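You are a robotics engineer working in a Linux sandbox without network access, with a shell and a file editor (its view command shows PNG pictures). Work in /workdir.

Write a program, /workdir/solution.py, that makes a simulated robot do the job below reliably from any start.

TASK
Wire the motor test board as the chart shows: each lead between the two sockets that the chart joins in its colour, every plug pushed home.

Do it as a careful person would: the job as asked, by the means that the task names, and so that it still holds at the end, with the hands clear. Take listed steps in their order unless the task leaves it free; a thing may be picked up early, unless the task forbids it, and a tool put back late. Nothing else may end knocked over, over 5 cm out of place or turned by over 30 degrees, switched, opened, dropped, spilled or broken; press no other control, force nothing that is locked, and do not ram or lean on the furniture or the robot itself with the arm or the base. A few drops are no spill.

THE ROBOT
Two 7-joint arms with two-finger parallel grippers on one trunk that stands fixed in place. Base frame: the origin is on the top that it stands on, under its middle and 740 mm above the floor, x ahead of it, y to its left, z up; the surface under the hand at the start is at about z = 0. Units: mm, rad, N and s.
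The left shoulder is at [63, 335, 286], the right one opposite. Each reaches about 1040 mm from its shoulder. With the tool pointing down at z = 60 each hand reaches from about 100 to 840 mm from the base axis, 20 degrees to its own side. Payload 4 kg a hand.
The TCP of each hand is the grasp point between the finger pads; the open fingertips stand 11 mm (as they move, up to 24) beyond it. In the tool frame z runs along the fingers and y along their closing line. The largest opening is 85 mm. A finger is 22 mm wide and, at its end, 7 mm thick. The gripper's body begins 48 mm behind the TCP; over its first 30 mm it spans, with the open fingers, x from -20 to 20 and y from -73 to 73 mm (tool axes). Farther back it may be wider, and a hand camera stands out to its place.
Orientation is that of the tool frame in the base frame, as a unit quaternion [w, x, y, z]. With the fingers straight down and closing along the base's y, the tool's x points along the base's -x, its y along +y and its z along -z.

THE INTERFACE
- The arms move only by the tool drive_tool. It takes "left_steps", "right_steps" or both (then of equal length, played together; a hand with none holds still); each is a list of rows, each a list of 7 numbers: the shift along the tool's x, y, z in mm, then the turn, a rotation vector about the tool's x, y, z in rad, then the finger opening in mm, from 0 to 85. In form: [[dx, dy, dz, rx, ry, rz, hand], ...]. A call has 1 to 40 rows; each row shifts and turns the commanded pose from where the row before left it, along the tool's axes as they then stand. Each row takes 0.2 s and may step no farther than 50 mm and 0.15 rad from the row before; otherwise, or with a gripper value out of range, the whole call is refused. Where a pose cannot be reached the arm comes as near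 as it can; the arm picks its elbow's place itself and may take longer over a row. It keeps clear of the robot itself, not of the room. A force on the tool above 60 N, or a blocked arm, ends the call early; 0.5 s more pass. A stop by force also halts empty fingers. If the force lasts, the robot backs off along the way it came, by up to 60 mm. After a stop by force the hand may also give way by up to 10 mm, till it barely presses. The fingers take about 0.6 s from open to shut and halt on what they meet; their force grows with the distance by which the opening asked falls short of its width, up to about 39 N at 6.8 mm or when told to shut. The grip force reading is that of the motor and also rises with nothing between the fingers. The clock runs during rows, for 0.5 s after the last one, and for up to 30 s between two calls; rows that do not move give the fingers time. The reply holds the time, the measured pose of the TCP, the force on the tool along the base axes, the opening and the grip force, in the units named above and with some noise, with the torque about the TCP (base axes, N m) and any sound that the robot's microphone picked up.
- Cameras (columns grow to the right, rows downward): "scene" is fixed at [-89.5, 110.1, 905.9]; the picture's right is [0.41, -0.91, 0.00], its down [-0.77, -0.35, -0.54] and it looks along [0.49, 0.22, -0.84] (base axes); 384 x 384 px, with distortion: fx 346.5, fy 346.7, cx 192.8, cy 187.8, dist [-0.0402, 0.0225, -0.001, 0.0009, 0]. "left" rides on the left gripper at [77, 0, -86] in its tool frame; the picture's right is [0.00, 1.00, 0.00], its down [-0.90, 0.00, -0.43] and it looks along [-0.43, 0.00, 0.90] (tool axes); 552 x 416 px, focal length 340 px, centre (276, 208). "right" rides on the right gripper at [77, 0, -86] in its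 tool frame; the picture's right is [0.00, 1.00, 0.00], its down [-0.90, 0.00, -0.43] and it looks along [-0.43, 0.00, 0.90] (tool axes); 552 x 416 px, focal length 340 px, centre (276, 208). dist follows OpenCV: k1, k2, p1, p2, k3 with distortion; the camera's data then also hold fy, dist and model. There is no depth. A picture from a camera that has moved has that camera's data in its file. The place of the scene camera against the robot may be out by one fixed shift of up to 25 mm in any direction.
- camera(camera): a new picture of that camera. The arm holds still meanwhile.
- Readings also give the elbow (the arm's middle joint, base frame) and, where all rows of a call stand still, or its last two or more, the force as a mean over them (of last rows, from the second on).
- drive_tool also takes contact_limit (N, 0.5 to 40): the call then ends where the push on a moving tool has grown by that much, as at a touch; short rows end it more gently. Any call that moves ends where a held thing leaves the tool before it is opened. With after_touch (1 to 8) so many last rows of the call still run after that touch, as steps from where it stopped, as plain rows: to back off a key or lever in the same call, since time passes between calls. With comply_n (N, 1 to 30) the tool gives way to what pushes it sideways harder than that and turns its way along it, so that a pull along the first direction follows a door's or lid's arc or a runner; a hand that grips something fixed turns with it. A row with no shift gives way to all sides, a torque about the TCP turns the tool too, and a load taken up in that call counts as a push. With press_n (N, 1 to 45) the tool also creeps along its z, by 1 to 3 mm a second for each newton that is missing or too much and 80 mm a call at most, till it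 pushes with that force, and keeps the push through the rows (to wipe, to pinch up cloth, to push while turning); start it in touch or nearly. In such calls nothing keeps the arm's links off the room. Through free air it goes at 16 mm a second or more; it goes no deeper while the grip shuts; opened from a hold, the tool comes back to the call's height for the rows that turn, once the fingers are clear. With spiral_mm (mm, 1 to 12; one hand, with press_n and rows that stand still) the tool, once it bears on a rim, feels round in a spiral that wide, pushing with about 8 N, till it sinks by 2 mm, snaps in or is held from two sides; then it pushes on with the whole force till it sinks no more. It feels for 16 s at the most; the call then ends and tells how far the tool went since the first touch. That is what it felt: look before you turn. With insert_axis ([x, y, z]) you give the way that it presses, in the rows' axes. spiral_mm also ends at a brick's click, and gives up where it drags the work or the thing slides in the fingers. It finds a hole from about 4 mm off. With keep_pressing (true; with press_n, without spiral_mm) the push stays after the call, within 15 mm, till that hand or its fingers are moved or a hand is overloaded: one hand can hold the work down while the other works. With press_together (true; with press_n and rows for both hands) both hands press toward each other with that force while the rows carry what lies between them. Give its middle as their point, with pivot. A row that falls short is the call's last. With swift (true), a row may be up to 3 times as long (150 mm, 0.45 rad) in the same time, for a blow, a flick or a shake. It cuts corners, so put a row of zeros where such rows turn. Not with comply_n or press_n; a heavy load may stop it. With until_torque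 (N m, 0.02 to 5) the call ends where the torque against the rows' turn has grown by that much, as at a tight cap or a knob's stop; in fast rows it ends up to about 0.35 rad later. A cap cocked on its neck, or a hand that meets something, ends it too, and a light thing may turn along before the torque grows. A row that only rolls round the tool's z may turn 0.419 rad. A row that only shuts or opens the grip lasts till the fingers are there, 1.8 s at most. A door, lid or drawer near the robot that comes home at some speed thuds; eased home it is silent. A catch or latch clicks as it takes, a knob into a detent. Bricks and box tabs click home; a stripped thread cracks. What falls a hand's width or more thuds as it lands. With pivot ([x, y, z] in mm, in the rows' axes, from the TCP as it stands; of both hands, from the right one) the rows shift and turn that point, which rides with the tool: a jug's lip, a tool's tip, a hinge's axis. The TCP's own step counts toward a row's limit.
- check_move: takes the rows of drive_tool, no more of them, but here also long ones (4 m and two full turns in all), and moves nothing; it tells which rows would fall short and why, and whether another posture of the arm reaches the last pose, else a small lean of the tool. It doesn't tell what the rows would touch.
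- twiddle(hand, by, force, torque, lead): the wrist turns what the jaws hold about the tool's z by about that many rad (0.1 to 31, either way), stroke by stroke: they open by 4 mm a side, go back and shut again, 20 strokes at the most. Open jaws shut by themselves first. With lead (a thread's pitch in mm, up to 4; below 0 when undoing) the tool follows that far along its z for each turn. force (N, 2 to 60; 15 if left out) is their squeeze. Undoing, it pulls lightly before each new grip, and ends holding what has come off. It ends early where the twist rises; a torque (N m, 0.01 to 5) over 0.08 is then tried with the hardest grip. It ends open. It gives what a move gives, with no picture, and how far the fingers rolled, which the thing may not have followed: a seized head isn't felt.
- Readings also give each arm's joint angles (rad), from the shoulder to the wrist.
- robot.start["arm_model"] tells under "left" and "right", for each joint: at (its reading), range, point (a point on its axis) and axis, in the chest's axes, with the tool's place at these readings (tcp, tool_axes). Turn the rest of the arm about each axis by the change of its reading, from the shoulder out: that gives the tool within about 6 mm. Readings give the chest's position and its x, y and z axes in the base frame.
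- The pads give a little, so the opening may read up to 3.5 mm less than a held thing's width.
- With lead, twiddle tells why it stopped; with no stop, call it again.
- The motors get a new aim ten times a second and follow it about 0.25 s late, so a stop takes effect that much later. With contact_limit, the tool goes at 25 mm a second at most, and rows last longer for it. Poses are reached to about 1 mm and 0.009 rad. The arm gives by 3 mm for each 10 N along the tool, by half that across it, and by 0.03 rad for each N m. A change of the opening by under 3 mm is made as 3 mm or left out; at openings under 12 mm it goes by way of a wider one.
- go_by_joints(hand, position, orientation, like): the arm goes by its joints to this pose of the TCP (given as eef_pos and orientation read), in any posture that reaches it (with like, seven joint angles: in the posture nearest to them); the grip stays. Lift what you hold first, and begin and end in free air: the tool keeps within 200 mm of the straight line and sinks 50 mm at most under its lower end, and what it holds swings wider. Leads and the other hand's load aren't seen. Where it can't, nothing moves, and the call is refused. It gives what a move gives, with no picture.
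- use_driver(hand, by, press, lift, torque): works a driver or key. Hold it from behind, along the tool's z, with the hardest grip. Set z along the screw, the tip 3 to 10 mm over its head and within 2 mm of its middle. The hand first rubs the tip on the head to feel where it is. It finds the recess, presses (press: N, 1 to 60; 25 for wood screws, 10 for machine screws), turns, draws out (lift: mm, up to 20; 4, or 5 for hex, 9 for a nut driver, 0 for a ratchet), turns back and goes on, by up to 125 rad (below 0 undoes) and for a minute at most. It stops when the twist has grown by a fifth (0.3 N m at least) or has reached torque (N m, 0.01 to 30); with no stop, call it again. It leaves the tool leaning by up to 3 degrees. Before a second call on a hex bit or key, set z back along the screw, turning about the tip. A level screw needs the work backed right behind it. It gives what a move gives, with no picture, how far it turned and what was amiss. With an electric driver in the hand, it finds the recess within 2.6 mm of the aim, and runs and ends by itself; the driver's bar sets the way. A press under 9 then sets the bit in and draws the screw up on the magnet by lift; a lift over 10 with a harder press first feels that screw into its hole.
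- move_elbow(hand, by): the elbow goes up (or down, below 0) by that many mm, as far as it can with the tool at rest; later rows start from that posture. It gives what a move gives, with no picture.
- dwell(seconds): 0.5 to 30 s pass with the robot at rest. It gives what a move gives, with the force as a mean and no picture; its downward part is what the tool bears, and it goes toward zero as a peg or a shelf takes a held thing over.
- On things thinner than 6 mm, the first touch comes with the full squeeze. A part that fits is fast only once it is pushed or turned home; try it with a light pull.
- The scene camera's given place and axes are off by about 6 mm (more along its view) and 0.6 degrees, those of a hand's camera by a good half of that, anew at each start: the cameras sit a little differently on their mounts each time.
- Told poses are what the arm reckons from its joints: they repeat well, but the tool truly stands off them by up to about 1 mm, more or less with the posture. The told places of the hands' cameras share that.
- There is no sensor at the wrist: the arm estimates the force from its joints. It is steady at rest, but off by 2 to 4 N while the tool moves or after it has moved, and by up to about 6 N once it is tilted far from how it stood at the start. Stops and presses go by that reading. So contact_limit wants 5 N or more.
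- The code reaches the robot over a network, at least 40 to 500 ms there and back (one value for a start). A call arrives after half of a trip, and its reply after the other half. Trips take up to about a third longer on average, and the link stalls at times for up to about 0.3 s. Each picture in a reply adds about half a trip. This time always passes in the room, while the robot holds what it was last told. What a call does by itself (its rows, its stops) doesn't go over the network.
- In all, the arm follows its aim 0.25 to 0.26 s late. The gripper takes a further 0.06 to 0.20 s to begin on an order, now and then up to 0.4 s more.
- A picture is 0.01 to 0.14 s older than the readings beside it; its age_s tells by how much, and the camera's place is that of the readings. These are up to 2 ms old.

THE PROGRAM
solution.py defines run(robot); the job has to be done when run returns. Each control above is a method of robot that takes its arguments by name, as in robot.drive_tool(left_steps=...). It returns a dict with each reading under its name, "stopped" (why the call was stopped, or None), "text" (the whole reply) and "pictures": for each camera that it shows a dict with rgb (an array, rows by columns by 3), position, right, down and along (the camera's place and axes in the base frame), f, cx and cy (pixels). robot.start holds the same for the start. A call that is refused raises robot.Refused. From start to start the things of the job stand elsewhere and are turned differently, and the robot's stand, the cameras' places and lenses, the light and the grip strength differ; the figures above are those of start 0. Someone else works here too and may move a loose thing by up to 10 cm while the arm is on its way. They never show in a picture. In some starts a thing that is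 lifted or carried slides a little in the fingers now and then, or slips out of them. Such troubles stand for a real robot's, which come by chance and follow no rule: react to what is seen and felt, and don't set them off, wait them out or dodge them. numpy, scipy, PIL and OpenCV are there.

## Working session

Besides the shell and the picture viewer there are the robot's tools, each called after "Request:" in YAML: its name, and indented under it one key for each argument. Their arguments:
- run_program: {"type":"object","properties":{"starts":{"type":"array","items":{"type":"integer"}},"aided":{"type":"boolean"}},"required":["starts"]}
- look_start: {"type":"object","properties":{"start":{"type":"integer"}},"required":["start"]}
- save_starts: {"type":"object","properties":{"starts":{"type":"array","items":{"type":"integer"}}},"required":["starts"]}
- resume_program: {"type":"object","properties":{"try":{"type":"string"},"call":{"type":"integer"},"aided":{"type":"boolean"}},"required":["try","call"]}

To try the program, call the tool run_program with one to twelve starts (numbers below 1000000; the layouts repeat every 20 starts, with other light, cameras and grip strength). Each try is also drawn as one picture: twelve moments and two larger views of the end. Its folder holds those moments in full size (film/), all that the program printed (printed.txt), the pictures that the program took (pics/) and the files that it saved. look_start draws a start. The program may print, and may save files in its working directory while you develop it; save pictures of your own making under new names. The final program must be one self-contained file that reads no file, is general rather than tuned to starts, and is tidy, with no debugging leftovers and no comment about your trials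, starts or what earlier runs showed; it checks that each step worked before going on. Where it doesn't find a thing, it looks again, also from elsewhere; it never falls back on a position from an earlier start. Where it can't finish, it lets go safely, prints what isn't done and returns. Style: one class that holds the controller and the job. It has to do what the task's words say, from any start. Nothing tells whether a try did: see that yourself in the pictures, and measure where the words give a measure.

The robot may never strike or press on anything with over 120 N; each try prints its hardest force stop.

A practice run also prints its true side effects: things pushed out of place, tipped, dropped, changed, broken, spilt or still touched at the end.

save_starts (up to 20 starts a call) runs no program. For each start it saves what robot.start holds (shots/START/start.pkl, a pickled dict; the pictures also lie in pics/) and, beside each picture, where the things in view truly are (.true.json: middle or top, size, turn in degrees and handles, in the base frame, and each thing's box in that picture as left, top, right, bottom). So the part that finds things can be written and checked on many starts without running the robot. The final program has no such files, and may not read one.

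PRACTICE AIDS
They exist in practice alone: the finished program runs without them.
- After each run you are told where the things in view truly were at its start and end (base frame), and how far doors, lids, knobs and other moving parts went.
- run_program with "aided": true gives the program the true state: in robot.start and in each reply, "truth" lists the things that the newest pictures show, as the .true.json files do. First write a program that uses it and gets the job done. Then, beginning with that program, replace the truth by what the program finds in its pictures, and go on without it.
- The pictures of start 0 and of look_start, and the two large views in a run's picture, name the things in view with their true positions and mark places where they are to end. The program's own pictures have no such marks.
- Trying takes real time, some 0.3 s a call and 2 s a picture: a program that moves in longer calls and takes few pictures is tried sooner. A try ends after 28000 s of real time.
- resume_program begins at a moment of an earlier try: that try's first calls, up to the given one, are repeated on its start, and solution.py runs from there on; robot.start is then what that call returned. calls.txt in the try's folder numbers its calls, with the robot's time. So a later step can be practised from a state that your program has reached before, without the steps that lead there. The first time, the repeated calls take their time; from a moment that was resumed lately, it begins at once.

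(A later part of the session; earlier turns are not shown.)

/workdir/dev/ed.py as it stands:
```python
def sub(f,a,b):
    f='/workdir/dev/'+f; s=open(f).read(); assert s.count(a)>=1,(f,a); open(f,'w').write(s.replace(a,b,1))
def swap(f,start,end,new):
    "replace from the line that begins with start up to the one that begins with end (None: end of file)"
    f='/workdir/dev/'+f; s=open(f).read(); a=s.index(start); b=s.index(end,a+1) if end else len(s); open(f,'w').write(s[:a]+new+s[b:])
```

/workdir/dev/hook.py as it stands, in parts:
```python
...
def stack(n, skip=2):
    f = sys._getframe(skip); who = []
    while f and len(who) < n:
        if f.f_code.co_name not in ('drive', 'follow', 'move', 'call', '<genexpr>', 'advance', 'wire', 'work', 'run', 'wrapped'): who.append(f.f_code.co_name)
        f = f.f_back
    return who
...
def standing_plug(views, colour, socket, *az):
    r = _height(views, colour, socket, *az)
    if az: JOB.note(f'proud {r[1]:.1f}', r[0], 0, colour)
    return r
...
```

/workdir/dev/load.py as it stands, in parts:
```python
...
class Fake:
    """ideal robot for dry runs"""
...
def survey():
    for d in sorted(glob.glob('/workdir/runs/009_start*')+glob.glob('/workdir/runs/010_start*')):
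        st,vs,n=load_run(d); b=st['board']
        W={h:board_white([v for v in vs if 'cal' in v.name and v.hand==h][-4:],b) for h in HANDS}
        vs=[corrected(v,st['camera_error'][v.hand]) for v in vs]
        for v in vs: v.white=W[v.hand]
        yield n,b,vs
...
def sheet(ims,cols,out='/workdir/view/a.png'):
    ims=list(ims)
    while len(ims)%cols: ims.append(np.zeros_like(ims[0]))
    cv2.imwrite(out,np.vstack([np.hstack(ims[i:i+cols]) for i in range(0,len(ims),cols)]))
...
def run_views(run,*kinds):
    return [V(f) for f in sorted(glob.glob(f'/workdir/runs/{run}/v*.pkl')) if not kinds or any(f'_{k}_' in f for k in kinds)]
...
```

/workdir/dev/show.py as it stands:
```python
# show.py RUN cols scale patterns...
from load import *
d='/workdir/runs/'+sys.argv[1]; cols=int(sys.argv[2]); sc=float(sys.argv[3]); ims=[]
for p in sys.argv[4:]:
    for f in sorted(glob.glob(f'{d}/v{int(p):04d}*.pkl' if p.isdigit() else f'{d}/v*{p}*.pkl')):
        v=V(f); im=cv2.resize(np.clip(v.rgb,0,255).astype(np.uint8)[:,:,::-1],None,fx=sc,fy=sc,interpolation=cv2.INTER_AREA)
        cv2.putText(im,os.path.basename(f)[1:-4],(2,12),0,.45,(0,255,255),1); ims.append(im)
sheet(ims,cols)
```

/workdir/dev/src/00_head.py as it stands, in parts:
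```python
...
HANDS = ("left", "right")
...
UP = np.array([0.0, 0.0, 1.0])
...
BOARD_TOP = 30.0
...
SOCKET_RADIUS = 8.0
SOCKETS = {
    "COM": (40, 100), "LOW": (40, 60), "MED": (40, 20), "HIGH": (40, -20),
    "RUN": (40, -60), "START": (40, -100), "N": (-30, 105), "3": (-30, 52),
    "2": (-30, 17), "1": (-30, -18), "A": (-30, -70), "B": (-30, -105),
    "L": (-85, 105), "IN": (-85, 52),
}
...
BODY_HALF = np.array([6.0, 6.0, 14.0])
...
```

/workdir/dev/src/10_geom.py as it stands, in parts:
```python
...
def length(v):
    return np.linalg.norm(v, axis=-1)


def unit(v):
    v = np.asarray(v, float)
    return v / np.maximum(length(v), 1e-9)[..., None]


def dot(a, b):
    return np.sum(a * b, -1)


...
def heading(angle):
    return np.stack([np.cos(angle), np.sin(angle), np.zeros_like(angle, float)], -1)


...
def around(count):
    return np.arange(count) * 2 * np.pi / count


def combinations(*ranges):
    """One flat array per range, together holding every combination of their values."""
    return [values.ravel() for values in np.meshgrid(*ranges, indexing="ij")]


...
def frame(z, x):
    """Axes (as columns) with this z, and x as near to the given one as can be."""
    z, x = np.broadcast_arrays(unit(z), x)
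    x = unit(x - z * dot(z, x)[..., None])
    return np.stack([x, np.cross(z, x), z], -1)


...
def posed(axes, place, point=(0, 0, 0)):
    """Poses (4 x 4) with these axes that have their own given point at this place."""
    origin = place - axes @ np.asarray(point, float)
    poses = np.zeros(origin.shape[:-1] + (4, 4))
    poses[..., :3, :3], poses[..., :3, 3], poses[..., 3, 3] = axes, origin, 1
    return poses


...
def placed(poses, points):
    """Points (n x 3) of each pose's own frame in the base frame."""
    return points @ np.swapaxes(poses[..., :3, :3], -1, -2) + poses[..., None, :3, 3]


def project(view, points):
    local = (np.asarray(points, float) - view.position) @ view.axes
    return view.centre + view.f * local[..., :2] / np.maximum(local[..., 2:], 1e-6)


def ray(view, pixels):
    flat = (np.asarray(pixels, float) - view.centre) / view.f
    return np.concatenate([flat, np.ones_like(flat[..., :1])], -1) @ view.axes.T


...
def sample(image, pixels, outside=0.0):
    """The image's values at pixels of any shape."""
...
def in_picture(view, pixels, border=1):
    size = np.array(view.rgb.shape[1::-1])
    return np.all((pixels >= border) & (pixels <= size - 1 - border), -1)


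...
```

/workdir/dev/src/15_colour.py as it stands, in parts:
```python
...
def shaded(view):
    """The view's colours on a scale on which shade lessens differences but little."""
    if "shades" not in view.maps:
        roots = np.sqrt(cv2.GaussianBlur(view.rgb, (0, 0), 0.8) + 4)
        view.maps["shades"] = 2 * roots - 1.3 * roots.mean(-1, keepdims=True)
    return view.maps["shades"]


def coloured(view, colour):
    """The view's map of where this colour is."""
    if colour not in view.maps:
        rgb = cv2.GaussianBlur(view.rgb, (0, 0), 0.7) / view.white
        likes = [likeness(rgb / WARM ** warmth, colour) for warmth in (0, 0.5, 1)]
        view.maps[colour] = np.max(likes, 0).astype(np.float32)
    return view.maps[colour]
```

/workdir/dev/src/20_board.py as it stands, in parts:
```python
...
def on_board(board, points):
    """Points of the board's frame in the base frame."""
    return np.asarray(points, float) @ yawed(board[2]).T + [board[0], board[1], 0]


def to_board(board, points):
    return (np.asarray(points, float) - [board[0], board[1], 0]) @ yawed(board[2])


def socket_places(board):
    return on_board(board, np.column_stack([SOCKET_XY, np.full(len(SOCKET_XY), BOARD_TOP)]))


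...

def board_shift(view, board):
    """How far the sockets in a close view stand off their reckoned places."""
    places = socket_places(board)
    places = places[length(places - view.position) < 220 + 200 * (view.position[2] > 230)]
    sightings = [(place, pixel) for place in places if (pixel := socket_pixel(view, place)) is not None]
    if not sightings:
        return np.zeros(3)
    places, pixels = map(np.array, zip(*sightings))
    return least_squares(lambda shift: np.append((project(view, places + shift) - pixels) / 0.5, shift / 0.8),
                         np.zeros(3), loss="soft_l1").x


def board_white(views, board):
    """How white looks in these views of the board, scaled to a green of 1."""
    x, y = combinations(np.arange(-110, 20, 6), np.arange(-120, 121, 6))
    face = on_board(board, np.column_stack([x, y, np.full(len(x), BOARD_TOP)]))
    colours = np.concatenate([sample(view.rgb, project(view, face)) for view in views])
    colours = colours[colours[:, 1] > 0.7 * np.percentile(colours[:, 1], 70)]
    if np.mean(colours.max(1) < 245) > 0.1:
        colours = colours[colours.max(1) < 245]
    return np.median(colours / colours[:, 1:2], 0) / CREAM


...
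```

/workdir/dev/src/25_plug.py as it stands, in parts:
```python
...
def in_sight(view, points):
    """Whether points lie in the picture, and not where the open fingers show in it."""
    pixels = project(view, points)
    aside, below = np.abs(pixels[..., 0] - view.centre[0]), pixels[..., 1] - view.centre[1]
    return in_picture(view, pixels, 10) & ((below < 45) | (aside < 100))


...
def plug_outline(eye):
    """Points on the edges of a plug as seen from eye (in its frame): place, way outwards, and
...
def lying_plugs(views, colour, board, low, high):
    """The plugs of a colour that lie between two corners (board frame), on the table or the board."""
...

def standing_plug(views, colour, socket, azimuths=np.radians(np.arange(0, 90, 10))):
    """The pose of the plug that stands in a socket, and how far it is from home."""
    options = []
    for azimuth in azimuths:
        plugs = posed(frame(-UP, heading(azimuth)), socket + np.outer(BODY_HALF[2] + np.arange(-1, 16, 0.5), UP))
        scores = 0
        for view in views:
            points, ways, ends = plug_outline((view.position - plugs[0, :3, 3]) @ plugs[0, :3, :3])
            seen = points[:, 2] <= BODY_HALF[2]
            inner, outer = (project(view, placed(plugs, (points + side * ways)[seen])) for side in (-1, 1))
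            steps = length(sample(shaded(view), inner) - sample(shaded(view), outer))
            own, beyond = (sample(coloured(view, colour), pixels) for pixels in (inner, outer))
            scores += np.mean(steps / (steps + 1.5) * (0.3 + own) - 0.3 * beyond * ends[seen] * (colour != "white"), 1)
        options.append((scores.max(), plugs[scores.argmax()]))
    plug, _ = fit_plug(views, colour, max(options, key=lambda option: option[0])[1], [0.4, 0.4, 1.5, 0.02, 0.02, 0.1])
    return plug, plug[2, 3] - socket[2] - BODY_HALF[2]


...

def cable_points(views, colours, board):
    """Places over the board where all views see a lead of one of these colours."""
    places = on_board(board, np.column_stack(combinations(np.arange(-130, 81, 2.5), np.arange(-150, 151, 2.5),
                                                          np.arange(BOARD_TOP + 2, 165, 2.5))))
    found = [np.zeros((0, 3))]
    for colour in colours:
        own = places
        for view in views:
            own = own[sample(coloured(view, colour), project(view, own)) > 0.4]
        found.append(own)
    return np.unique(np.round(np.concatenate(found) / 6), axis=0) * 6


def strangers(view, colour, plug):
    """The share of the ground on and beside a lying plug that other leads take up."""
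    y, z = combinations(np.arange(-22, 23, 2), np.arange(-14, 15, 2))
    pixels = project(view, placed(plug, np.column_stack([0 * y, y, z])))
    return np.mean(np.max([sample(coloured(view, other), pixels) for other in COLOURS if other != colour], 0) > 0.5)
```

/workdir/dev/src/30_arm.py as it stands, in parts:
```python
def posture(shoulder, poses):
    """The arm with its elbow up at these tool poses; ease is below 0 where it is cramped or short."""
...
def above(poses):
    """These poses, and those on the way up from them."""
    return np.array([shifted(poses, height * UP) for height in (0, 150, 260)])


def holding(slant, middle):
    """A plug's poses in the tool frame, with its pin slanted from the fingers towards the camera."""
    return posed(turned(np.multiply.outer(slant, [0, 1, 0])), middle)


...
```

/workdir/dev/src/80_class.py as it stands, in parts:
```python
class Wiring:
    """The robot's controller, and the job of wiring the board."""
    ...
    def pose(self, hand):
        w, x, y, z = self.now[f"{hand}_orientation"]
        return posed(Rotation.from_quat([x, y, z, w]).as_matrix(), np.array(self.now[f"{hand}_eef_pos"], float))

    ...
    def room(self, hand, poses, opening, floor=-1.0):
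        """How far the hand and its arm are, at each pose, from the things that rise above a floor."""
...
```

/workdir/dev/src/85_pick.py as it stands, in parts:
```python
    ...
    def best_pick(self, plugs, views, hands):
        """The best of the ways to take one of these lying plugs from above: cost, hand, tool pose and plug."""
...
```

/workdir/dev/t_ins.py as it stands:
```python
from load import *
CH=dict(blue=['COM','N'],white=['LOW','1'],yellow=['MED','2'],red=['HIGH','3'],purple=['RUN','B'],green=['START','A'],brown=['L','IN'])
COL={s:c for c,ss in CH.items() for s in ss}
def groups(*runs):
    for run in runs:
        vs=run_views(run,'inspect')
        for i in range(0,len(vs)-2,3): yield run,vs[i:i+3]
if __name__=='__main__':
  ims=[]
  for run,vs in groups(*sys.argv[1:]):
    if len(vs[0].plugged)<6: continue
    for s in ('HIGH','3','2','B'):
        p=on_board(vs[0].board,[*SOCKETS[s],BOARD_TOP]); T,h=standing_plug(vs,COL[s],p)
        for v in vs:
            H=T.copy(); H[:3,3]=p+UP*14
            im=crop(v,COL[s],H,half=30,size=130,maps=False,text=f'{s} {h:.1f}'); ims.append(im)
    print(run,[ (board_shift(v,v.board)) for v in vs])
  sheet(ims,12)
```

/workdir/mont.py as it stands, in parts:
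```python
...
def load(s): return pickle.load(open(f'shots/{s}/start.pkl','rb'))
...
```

View /workdir/view/a.png

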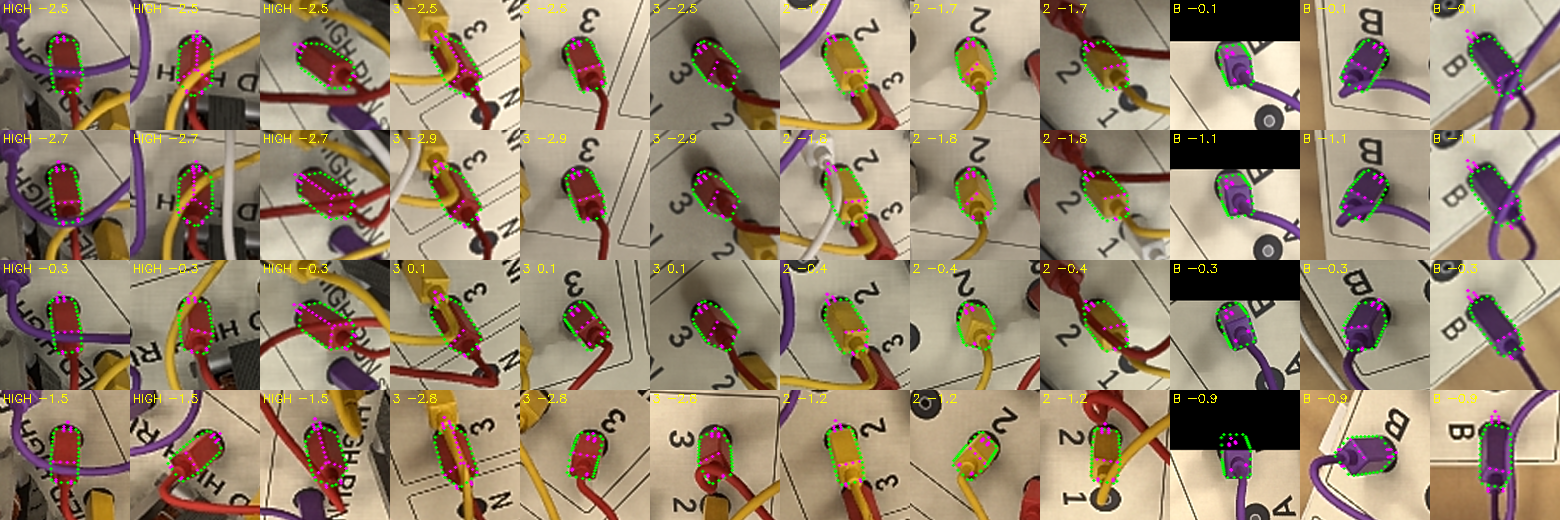

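```bash
cd /workdir/dev; export OMP_NUM_THREADS=1; grep -h "heard" /workdir/runs/014_start1[56]/log.txt | sed 's/.*TXT//; s/.*STOP/STOP/' | sed 's/[0-9.]\+/#/g' | sort | uniq -c | cut -c1-250; grep -h "STOP" /workdir/runs/014_start1[56]/log.txt | grep -v contact_limit | cut -c1-330
cat > t_ins2.py <<'E'
from t_ins import *
def rim_shift(view, board, prior=0.8):
    ways=heading(around(24)); places=socket_places(board); places=places[length(places-view.position)<length(places-view.position).min()+90]
    shift=np.zeros(3)
    for span in (3,2,1.5):
        offs=np.linspace(-span,span,21)
        pts=places[:,None,None]+shift+ways[:,None]*(SOCKET_RADIUS+offs)[:,None]
        px=project(view,pts); rgb=sample(view.rgb/view.white,px); grey=rgb.mean(-1)
        rise=np.maximum(np.diff(grey),0)**2; rim=rise@(offs[1:]+offs[:-1])/2/(rise.sum(-1)+1e-6)
        inner=sample(view.rgb/view.white,project(view,places[:,None]+shift+ways*(SOCKET_RADIUS-1.2)))
        good=in_picture(view,px).all(-1)&(grey[...,-1]>1.6*inner.mean(-1))&(np.ptp(inner,axis=-1)<0.3*inner.max(-1)+3)
        if good.sum()<8: return np.zeros(3),0
        on=(places[:,None]+ways*SOCKET_RADIUS)[good]; w=np.broadcast_to(ways,good.shape+(3,))[good]
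        seen=project(view,on+shift+w*rim[good][:,None]); tang=unit(project(view,on+np.cross(UP,w))-project(view,on)); nrm=tang[:,::-1]*[1,-1]
        r=least_squares(lambda x:np.append(dot(project(view,on+x[:3]+w*x[3])-seen,nrm)/0.5,x/[prior,prior,prior,.3]),np.append(shift,0),loss='soft_l1').x; shift=r[:3]
    return shift,good.sum()
def fixed(v):
    s,n=rim_shift(v,v.board); return SimpleNamespace(**{**vars(v),'position':v.position-s})
def scan(views,colour,socket,mode):
    hs=np.arange(-3,12,.25); best=(-9,0)
    for azimuth in np.radians(np.arange(0,90,10)):
        plugs=posed(frame(-UP,heading(azimuth)),socket+np.outer(14+hs,UP)); scores=0
        for view in views:
            points,ways,ends=plug_outline((view.position-plugs[12,:3,3])@plugs[12,:3,:3]); seen=points[:,2]<=14
            inner,outer=(project(view,placed(plugs,(points+side*ways)[seen])) for side in (-.8,.8))
            steps=length(sample(shaded(view),inner)-sample(shaded(view),outer)); own,beyond=(sample(coloured(view,colour),p) for p in (inner,outer))
            if mode==0: scores+=np.mean(steps/(steps+1.5)*(0.3+own)-0.3*beyond*ends[seen]*(colour!='white'),1)
            if mode==1: scores+=np.mean((own-beyond)*ends[seen],1)
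            if mode==2:
                ref=np.median(sample(shaded(view),project(view,placed(plugs[12],np.outer(np.arange(-10,11,2.),UP)))),0)
                a,b=(length(sample(shaded(view),p)-ref) for p in (inner,outer)); scores+=np.mean((np.tanh(b/2.5)-np.tanh(a/2.5))*ends[seen],1)
            if mode==3: scores+=np.mean(steps/(steps+1.5)*np.where(ends[seen],np.maximum(own-beyond,0)+.1,.3*own),1)
        if scores.max()>best[0]: best=scores.max(),hs[scores.argmax()]
    return best[1]
if __name__=='__main__':
  R={}
  for run,vs in groups(*sys.argv[1:]):
    fs=[fixed(v) for v in vs]
    if len(vs[0].plugged)>5: print(run,[(rim_shift(v,v.board)[0].round(1).tolist(),int(rim_shift(v,v.board)[1])) for v in vs])
    for s in vs[0].plugged:
        p=on_board(vs[0].board,[*SOCKETS[s],BOARD_TOP]); c=COL[s]
        R.setdefault(c,[]).append([standing_plug(vs,c,p)[1],standing_plug(fs,c,p)[1]]+[scan(fs,c,p,m) for m in range(4)])
  for c,r in R.items(): print(c,len(r),'mean',np.mean(r,0),'min',np.min(r,0),'max',np.max(r,0))
E
python t_ins2.py 014_start1 014_start15 014_start16
```

```text
      1  heard: pop
      1  heard: pop, thud
     11  heard: snap
      1  heard: thud
      1  the left tool went since the first touch: [-#, -#, -#] / heard: snap
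178 t=325  press<set_in l=6 press_n=15 spiral_mm=6 | [388.4 151.5  66.3] F[-2.2 -0.8  1.3] w12.0 STOP stopped in row 6 (left hand): it sank and bears again, or is held from two sides; the commanded pose TXT the left tool went since the first touch: [0.1, -1.7, -8.9]
313 t=584  lift<pick r=19 | [408.3  92.  276.3] F[ 0.5 -0.3 -1.9] w0.0 STOP stopped in row 15 (right hand): the held thing left the tool; the commanded pose is now the measured TXT heard: pop, thud
89 t=183  press<set_in r=6 press_n=15 spiral_mm=6 | [259.   -9.7  66.1] F[0.4 0.5 1.7] w12.0 STOP stopped in row 6 (right hand): it sank and bears again, or is held from two sides; the commanded pos TXT the right tool went since the first touch: [0.3, -0.1, -5.1]
201 t=421  press<set_in l=6 press_n=15 spiral_mm=6 | [250.2 -44.1  60.1] F[1.3 0.7 1.1] w12.0 STOP stopped in row 6 (left hand): it sank and bears again, or is held from two sides; the commanded pose TXT the left tool went since the first touch: [-0.1, -0.5, -5.9] / heard: snap
276 t=547  carry<plug_first l=8 r=8 | [ 269.2 -135.3  198.7] F[-0.8  0.2  0.5] w0.0 | [ 288.3 -250.6  282.3] F[-1.1 -0.1  0.7] w12.0 STOP stopped in row 8 (left hand): the held thing left the tool; the commanded pose is now the measured o
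301 t=591  press<set_in l=6 press_n=15 spiral_mm=6 | [ 256.4 -143.8   65.2] F[-1.2  1.3  2.5] w12.0 STOP stopped in row 6 (left hand): it sank and bears again, or is held from two sides; the commanded pose TXT the left tool went since the first touch: [0.3, 1.2, -9.1]
333 t=681  travel<take r=26 | [ 369.8 -264.3  290.3] F[-0.4  1.1 -0.5] w0.0 STOP stopped in row 8 (right hand): the held thing left the tool; the commanded pose is now the measured  TXT heard: thud
014_start1 [([-0.6, -0.0, -0.3], 147), ([-0.6, -0.2, 0.0], 224), ([1.0, 0.1, -0.1], 156)]
014_start1 [([-0.6, -0.2, -0.4], 116), ([-0.9, -0.3, -0.3], 193), ([1.1, 0.0, -0.2], 140)]
014_start15 [([0.5, 0.7, -0.1], 125), ([0.4, 0.2, -0.2], 200), ([-0.5, 0.2, -0.1], 154)]
014_start16 [([-0.1, 0.3, -0.3], 103), ([-0.5, 0.7, -0.1], 191), ([-0.2, 0.7, 0.1], 150)]
red 22 mean [-1.45 -1.   -0.65 -0.86  1.08 -0.74] min [-2.93 -2.08 -1.5  -1.75 -1.75 -1.5 ] max [ 0.14 -0.47  0.   -0.25  4.5   0.  ]
yellow 16 mean [-1.2  -0.8  -0.39 -0.48  1.41 -0.53] min [-2.12 -1.19 -1.   -1.25 -3.   -1.25] max [-0.11 -0.37  0.    0.25  3.    0.  ]
purple 8 mean [-0.91 -0.71 -0.28 -0.5  -0.03 -0.56] min [-1.74 -1.25 -0.75 -1.   -0.75 -1.  ] max [-0.1  -0.27  0.    0.25  1.25  0.  ]
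white 2 mean [-2.01 -0.64 -0.38  1.38  1.88 -0.62] min [-2.05 -0.82 -1.25 -0.25  1.75 -0.75] max [-1.97 -0.47  0.5   3.    2.   -0.5 ]
```

```bash
cd /workdir/dev; export OMP_NUM_THREADS=1; python - <<'E'
from ed import *
swap('src/20_board.py','def board_shift(','def board_white(','''def socket_face(view, points, beside):
    """Whether points look like the dark grey face of a socket, judged against points on the board beside them."""
    rgb = sample(view.rgb / view.white, project(view, points))
    board = sample(view.rgb / view.white, project(view, beside)).mean(-1)
    return (board > 1.6 * rgb.mean(-1)) & (np.ptp(rgb, axis=-1) < 0.3 * rgb.max(-1) + 3)


def board_shift(view, board):
    """How far the nearer sockets in a view stand off their reckoned places, by what shows of their rims."""
    places = socket_places(board)
    distances = length(places - view.position)
    places, ways = np.broadcast_arrays(places[distances < distances.min() + 90, None], heading(around(24)))
    rims, shift = places + SOCKET_RADIUS * ways, np.zeros(3)
    across = unit(project(view, rims + np.cross(UP, ways)) - project(view, rims))[..., ::-1] * [1, -1]
    for span in (3, 2, 1.5):
        offsets = np.linspace(-span, span, 21)
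        pixels = project(view, (rims + shift)[..., None, :] + ways[..., None, :] * offsets[:, None])
        rise = np.maximum(np.diff(sample(view.rgb.mean(2), pixels)), 0) ** 2
        out = rise @ (offsets[1:] + offsets[:-1]) / 2 / (rise.sum(-1) + 1e-6)
        seen = project(view, rims + shift + ways * out[..., None])
        good = in_picture(view, pixels).all(-1) & socket_face(view, rims + shift - 1.2 * ways, rims + shift + span * ways)
        shift = least_squares(
            lambda x: np.append(dot(project(view, rims + x[:3] + ways * x[3]) - seen, across)[good] / 0.5, x / [0.8, 0.8, 0.8, 0.3]),
            np.append(shift, 0), loss="soft_l1").x[:3]
    return shift


def aligned(view, board):
    """The view, with its camera put where it sees the sockets at their reckoned places."""
    return SimpleNamespace(**{**vars(view), "position": view.position - board_shift(view, board)})


''')
swap('src/25_plug.py','def standing_plug(','def cable_points(','''def standing_plug(views, colour, socket, azimuths=np.radians(np.arange(0, 90, 6))):
    """Which way the plug in a socket faces, and how far it is from home."""
    heights, options = np.arange(-1, 16, 0.25), []
    for azimuth in azimuths:
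        plugs = posed(frame(-UP, heading(azimuth)), socket + np.outer(BODY_HALF[2] + heights, UP))
        scores = 0
        for view in views:
            points, ways, ends = plug_outline((view.position - plugs[0, :3, 3]) @ plugs[0, :3, :3])
            seen = points[:, 2] <= BODY_HALF[2]
            inner, outer = (project(view, placed(plugs, (points + side * ways)[seen])) for side in (-0.8, 0.8))
            steps = length(sample(shaded(view), inner) - sample(shaded(view), outer))
            own, beyond = (sample(coloured(view, colour), pixels) for pixels in (inner, outer))
            weights = np.where(ends[seen], np.maximum(own - beyond, 0) + 0.1, 0.3 * own)
            scores += np.mean(weights * steps / (steps + 1.5), 1)
        options.append((scores.max(), azimuth, heights[scores.argmax()]))
    return max(options)[1:]


def socket_empty(views, colour, socket):
    """Whether the views show the face of a socket more clearly than a plug of this colour on it."""
    ring, beside = socket + np.multiply.outer([5, 11], heading(around(12)))
    body = socket + np.outer(np.arange(6, 25, 3), UP)
    views = [view for view in views if in_sight(view, socket)]
    face = max([socket_face(view, ring, beside).mean() for view in views], default=0)
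    return face > 0.4 + sum(sample(coloured(view, colour), project(view, body)).mean() for view in views) / (len(views) + 1)


''')
E
cat > t_ins3.py <<'E'
from t_ins import *
R={}
for run,vs in groups(*sys.argv[1:]):
    vs=[aligned(v,v.board) for v in vs]
    for s,c in COL.items():
        p=on_board(vs[0].board,[*SOCKETS[s],BOARD_TOP]); ring,beside=p+np.multiply.outer([5,11],heading(around(12))); body=p+np.outer(np.arange(6,25,3),UP)
        ws=[v for v in vs if in_sight(v,p)]
        face=max(socket_face(v,ring,beside).mean() for v in ws); own=sum(sample(coloured(v,c),project(v,body)).mean() for v in ws)/(len(ws)+1)
        on=s in vs[0].plugged or (run,s)==('014_start1','RUN') and 'B' in vs[0].plugged
        R.setdefault((c,on),[]).append((face,own,face-own,len(ws)))
for k in sorted(R): print(k,len(R[k]),np.min(R[k],0),np.max(R[k],0))
E
python t_ins3.py 014_start1 014_start15 014_start16
```

```text
('blue', False) 22 [0.75 0.01 0.68 2.  ] [1.   0.2  0.99 3.  ]
('brown', False) 22 [0.92 0.   0.91 1.  ] [1.   0.01 1.   3.  ]
('green', False) 22 [0.92 0.   0.92 3.  ] [1. 0. 1. 3.]
('purple', False) 14 [ 0.25  0.   -0.5   2.  ] [1.   0.75 1.   3.  ]
('purple', True) 8 [ 0.08  0.63 -0.67  2.  ] [ 0.25  0.75 -0.42  3.  ]
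('red', True) 22 [ 0.    0.5  -0.75  3.  ] [ 0.    0.75 -0.5   3.  ]
('white', False) 20 [0.92 0.6  0.2  3.  ] [1.   0.72 0.4  3.  ]
('white', True) 2 [ 0.    0.56 -0.56  3.  ] [ 0.42  0.75 -0.33  3.  ]
('yellow', False) 6 [0.92 0.   0.92 3.  ] [1. 0. 1. 3.]
('yellow', True) 16 [ 0.    0.53 -0.75  3.  ] [ 0.    0.75 -0.53  3.  ]
```

```bash
cd /workdir/dev; export OMP_NUM_THREADS=1; python - <<'E'
from ed import *
sub('src/25_plug.py','face > 0.4 + sum(','face > sum(')
E
ls /workdir/runs/014_start1 | grep survey | tr '\n' ' '; python show.py 014_start1 2 1 353 355 358 360 2>&1 | tail -1; cat t_lie.py
```

```text
v0026_survey_r.pkl v0028_survey_r.pkl v0031_survey_l.pkl v0033_survey_l.pkl v0352_survey_l.pkl v0355_survey_r.pkl v0358_survey_l.pkl v0360_survey_l.pkl v0363_survey_r.pkl v0365_survey_r.pkl v0368_survey_l.pkl v0370_survey_l.pkl v0374_survey_r.pkl v0376_survey_r.pkl v0380_survey_l.pkl v0382_survey_l.pkl v0385_survey_r.pkl v0387_survey_r.pkl v0390_survey_l.pkl v0392_survey_l.pkl from load import *
for n,b,vs in survey():
    t0=time.time(); tv=[v for v in vs if 'top' in v.name]; T=truth(n); o=[]
    pr=[chart_pairs(v,b) for v in vs if 'chart' in v.name]
    for c in COLOURS:
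        for p in lying_plugs(tv,c,b,(-260,-400),(320,380)):
            m=p.pose[:3,3]; e=[(length(m-q),t) for cc,q,t in T if cc==c]; d,t=min(e,key=lambda x:x[0]) if e else (99,None)
            mid=[q for cc,q,t in T if cc==c]
            s=f"{c[:3]} {p.score:.2f}/{p.support:.2f}"
            if d<30: s+=f" e{d:.1f} a{np.degrees(wrap(2*(bearing(p.pose[:3,2])-np.radians(t['yaw']+90)))/2):.0f}"+('' if len(mid)<2 or (m-np.mean(mid,0))@p.pose[:3,2]>0 else ' FLIP')
            else: s+=f" @{to_board(b,m).round().astype(int)}"
            o.append(s)
    print(n,pr[0]==pr[1]!=None,f'{time.time()-t0:.1f}s',' | '.join(o))
print(pr[0])
```

View /workdir/view/a.png

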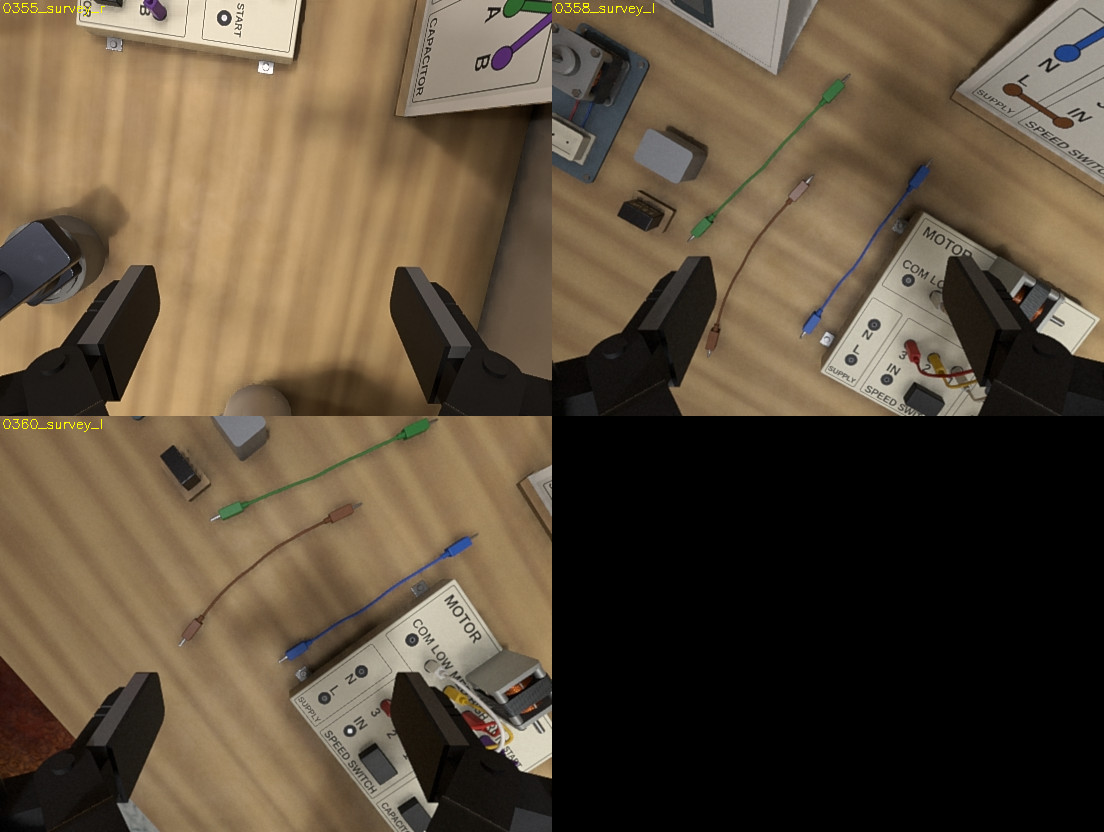

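```bash
cd /workdir/dev; export OMP_NUM_THREADS=1; cat > t_pk.py <<'E'
from load import *
run,colour,first=sys.argv[1],sys.argv[2],int(sys.argv[3])
vs=[v for v in run_views(run,'survey') if v.call>=first][:4]; b=vs[0].board
r=Fake(int(run.split('start')[1])%20); j=Wiring(r); r.job=j; j.board=b; j.colour=colour; j.plugged=vs[0].plugged
for p in lying_plugs(vs,colour,b,(-330,-480),(330,480)):
    print(to_board(b,p.pose[:3,3]),f'{p.score:.2f} {p.support:.2f}', [round(float(strangers(v,colour,p.pose)),2) for v in vs if in_sight(v,p.pose[:3,3])], [j.best_pick([p],vs,[h])[0] for h in HANDS])
    for h in HANDS:
        for lean in (0,-18,15):
            P=posed(frame(p.pose[:3,2]*[1,1,0],UP),p.pose[:3,3])@np.linalg.inv(holding(np.pi/2+np.radians(lean),np.array([0,0,23.])))
            print('  ',h,lean,'ease',posture(j.shoulder[h],above(P)).ease,'room',j.room(h,P,22,0).round(),j.room(h,above(P)[1:],85).round())
E
python t_pk.py 014_start1 green 352; python - <<'E'
from load import *
import json
for n in range(20):
    f=glob.glob(f'/workdir/shots/{n}/pics/*.true.json'); names={}
    for g in f:
        for t in json.load(open(g))['things']:
            if not t['name'].endswith(('plug','lead')): names[t['name']]=t
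    if n in(1,3): print(n,{k:(v.get('centre') or v.get('top'),v.get('size')) for k,v in names.items()})
E
```

```text
[186.68 293.83   5.6 ] 0.89 0.65 [0.14, 0.0] [33, 33]
   left 0 ease [ 0.2   0.1  -0.03] room -6.0 [-21.   5.]
   left -18 ease [0.39 0.3  0.16] room -13.0 [-5.  5.]
   left 15 ease [ 0.02 -0.06 -0.18] room -1.0 [-21.   5.]
   right 0 ease [-0.55 -0.62 -0.72] room -6.0 [-21.   5.]
   right -18 ease [-0.63 -0.69 -0.79] room -13.0 [-5.  5.]
   right 15 ease [-0.5  -0.57 -0.67] room -1.0 [-21.   5.]
[-38.73 351.5    5.65] 0.86 0.65 [0.45, 0.46] [33, 33]
   left 0 ease [0.52 0.44 0.29] room -20.0 [ 85. 194.]
   left -18 ease [0.43 0.34 0.2 ] room -18.0 [ 81. 156.]
   left 15 ease [0.45 0.51 0.36] room -24.0 [ 82. 192.]
   right 0 ease [-0.8  -0.87 -0.96] room -20.0 [ 85. 129.]
   right -18 ease [-0.66 -0.72 -0.82] room -18.0 [ 81. 152.]
   right 15 ease [-0.93 -0.99 -1.08] room -24.0 [ 82. 109.]
1 {}
3 {}
```

```bash
cd /workdir/dev; export OMP_NUM_THREADS=1; cat > t_ortho.py <<'E'
from load import *
ims=[]
def ortho(vs,b,name):
    y,x=np.meshgrid(np.arange(560,130,-1.4),np.arange(380,-220,-1.4)); P=on_board(b,np.stack([x,y,0*x],-1)); out=np.zeros(x.shape+(3,)); best=np.full(x.shape,1e9)
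    for v in vs:
        d=length((P-v.position)[...,:2]); ok=in_sight(v,P)&(d<best); out[ok]=sample(v.rgb,project(v,P))[ok]; best[ok]=d[ok]
    im=out.clip(0,255).astype(np.uint8)[...,::-1].copy()
    for Y in (300,400,500): cv2.line(im,(int((560-Y)/1.4),0),(int((560-Y)/1.4),999),(255,255,255),1)
    for X in (-100,0,100,200,300): cv2.line(im,(0,int((380-X)/1.4)),(12,int((380-X)/1.4)),(0,255,255),2)
    cv2.putText(im,name,(20,14),0,.5,(0,255,255),1); return im
for n,b,vs in survey(): ims.append(ortho([v for v in vs if 'top' in v.name],b,str(n)))
for r in (1,3):
    vs=run_views(f'014_start{r}','survey')[:4]; ims.append(ortho(vs,vs[0].board,str(r)))
sheet(ims[:12],6)
E
python t_ortho.py
```

```text
(no output)
```

View /workdir/view/a.png

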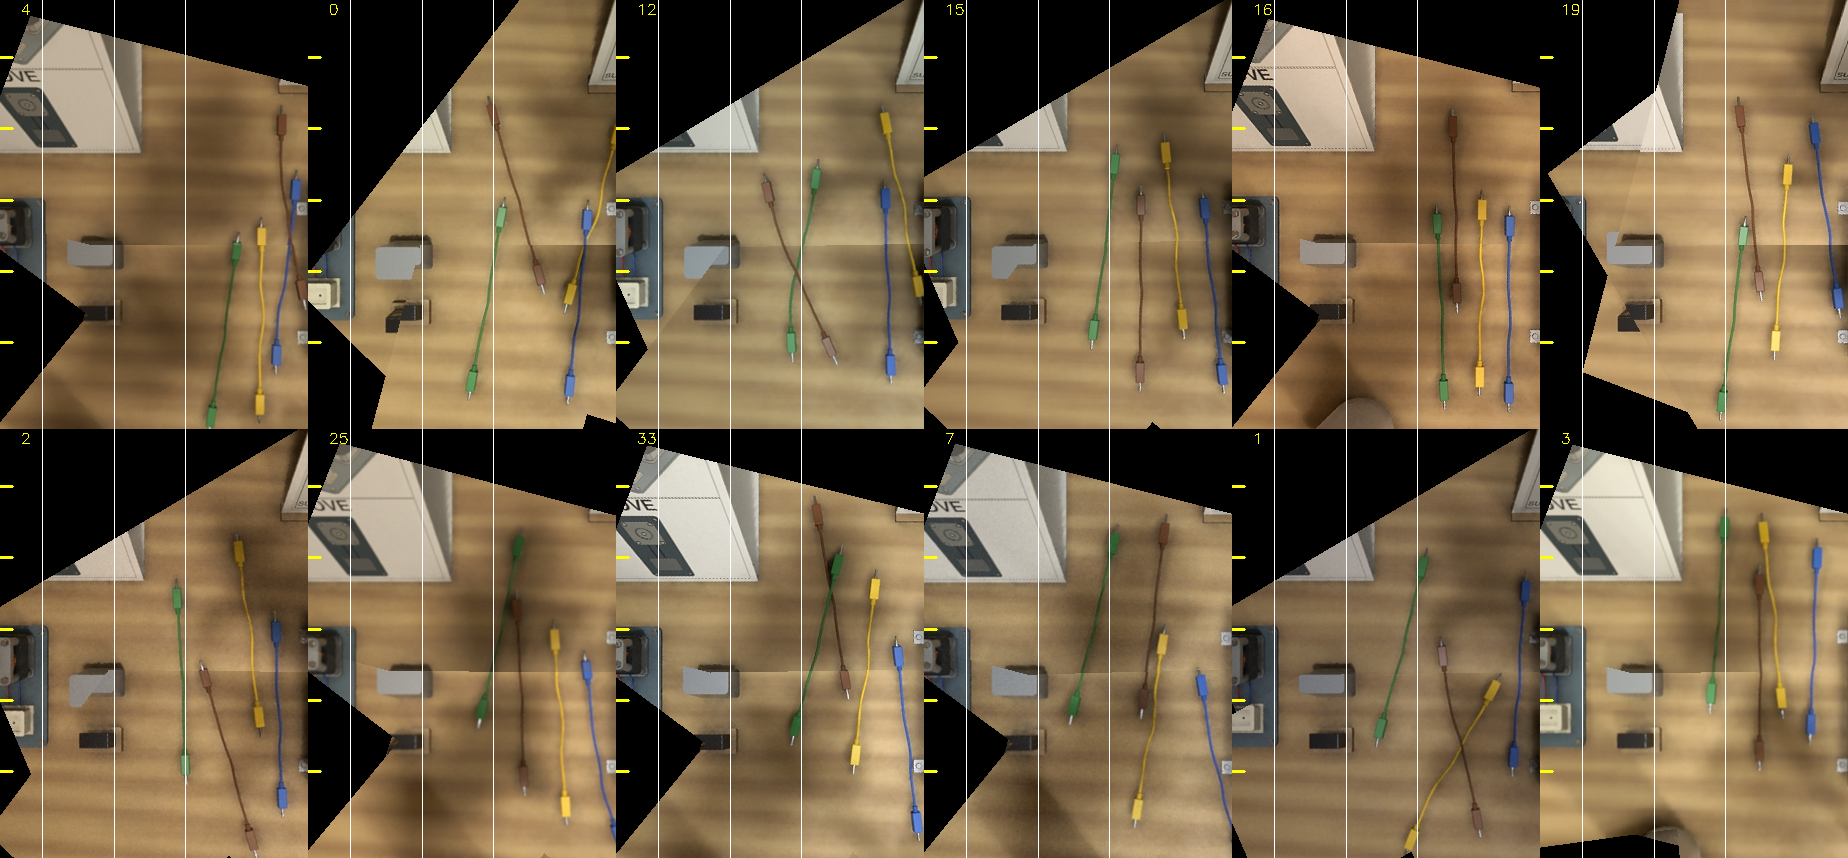

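```bash
cd /workdir/dev; export OMP_NUM_THREADS=1; cat > t_box.py <<'E'
from load import *
def draw(v,b,boxes):
    im=np.clip(v.rgb,0,255).astype(np.uint8)[...,::-1].copy(); im=cv2.resize(im,None,fx=1.5,fy=1.5,interpolation=cv2.INTER_CUBIC)
    for lo,hi in boxes:
        hi=np.minimum(hi,[999,600,999]); C=np.array(list(itertools.product(*zip(lo,hi)))); px=project(v,on_board(b,C))*1.5
        for i,j in itertools.combinations(range(8),2):
            if bin(i^j).count('1')==1: cv2.line(im,tuple(px[i].astype(int).tolist()),tuple(px[j].astype(int).tolist()),(0,0,255),1)
    return im
if __name__=='__main__':
    vs=[v for r in (1,3,15,16) for v in run_views(f'014_start{r}','watch','read_chart','take')]
    def see(v,p): return in_sight(v,on_board(v.board,p))
    A=[v for v in vs if see(v,[250,362,150]) and see(v,[167,362,0]) and see(v,[250,362,250])]; B=[v for v in vs if see(v,[0,400,20])]
    B.sort(key=lambda v:length(v.position-on_board(v.board,[0,400,20]))); print(len(A),len(B))
    boxes=np.array([[[167,362,0],[330,600,100]],[[200,362,0],[300,600,200]],[[-75,388,0],[-42,430,30]],[[3,388,0],[45,430,45]]])
    sheet([draw(v,v.board,boxes) for v in (A[0],B[0])],2)
E
python t_box.py
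```

```text
24 103
```

View /workdir/view/a.png

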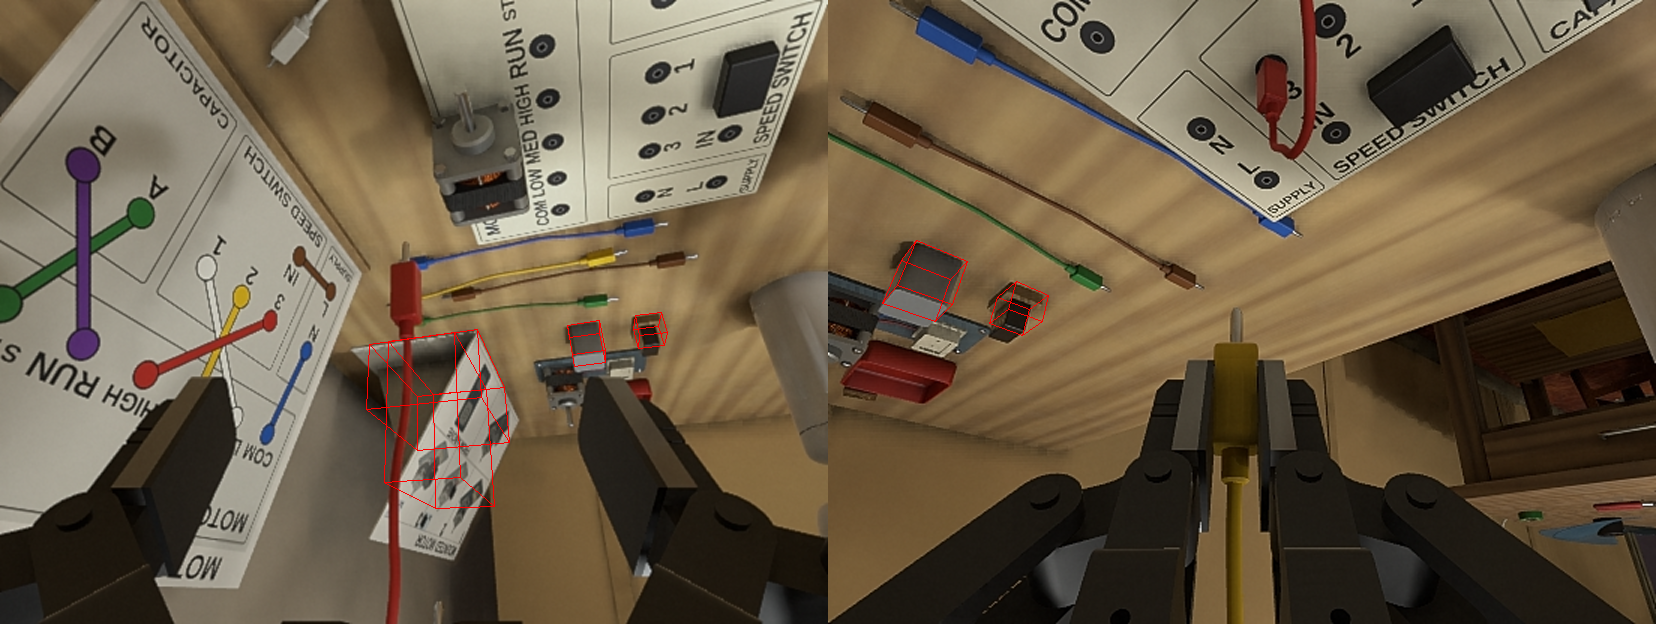

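```bash
cd /workdir/dev; export OMP_NUM_THREADS=1; python - <<'E'
from t_box import *
vs=[v for r in (1,3,15,16) for v in run_views(f'014_start{r}','watch','read_chart','take')]
def see(v,p): return in_sight(v,on_board(v.board,p))
A=[v for v in vs if see(v,[250,362,150]) and see(v,[167,362,0]) and see(v,[250,362,250])][0]; B=sorted([v for v in vs if see(v,[0,400,20])],key=lambda v:length(v.position-on_board(v.board,[0,400,20])))[0]
def hit(v,px,y):
    o=to_board(v.board,v.position); d=to_board(v.board,v.position+ray(v,np.array(px)/1.5))-o; return o+d*(y-o[1])/d[1]
print([hit(A,p,362) for p in ((370,539),(478,331),(349,348))], [hit(B,(p[0]-828,p[1]),y) for p,y in (((1003,322),398),((1020,333),398),((891,287),391),((950,303),391))], hit(A,(636,341),398), hit(A,(574,358),391))
E
```

```text
[array([317.26, 362.  , 266.5 ]), array([166.21, 362.  ,   2.95]), array([363.8 , 362.  ,   0.83])] [array([-43.57, 398.  ,  39.21]), array([-60.98, 398.  ,  43.99]), array([ 48.11, 391.  ,  46.94]), array([  4.45, 391.  ,  42.68])] [-37.2  398.    32.15] [ 44.25 391.    48.6 ]
```

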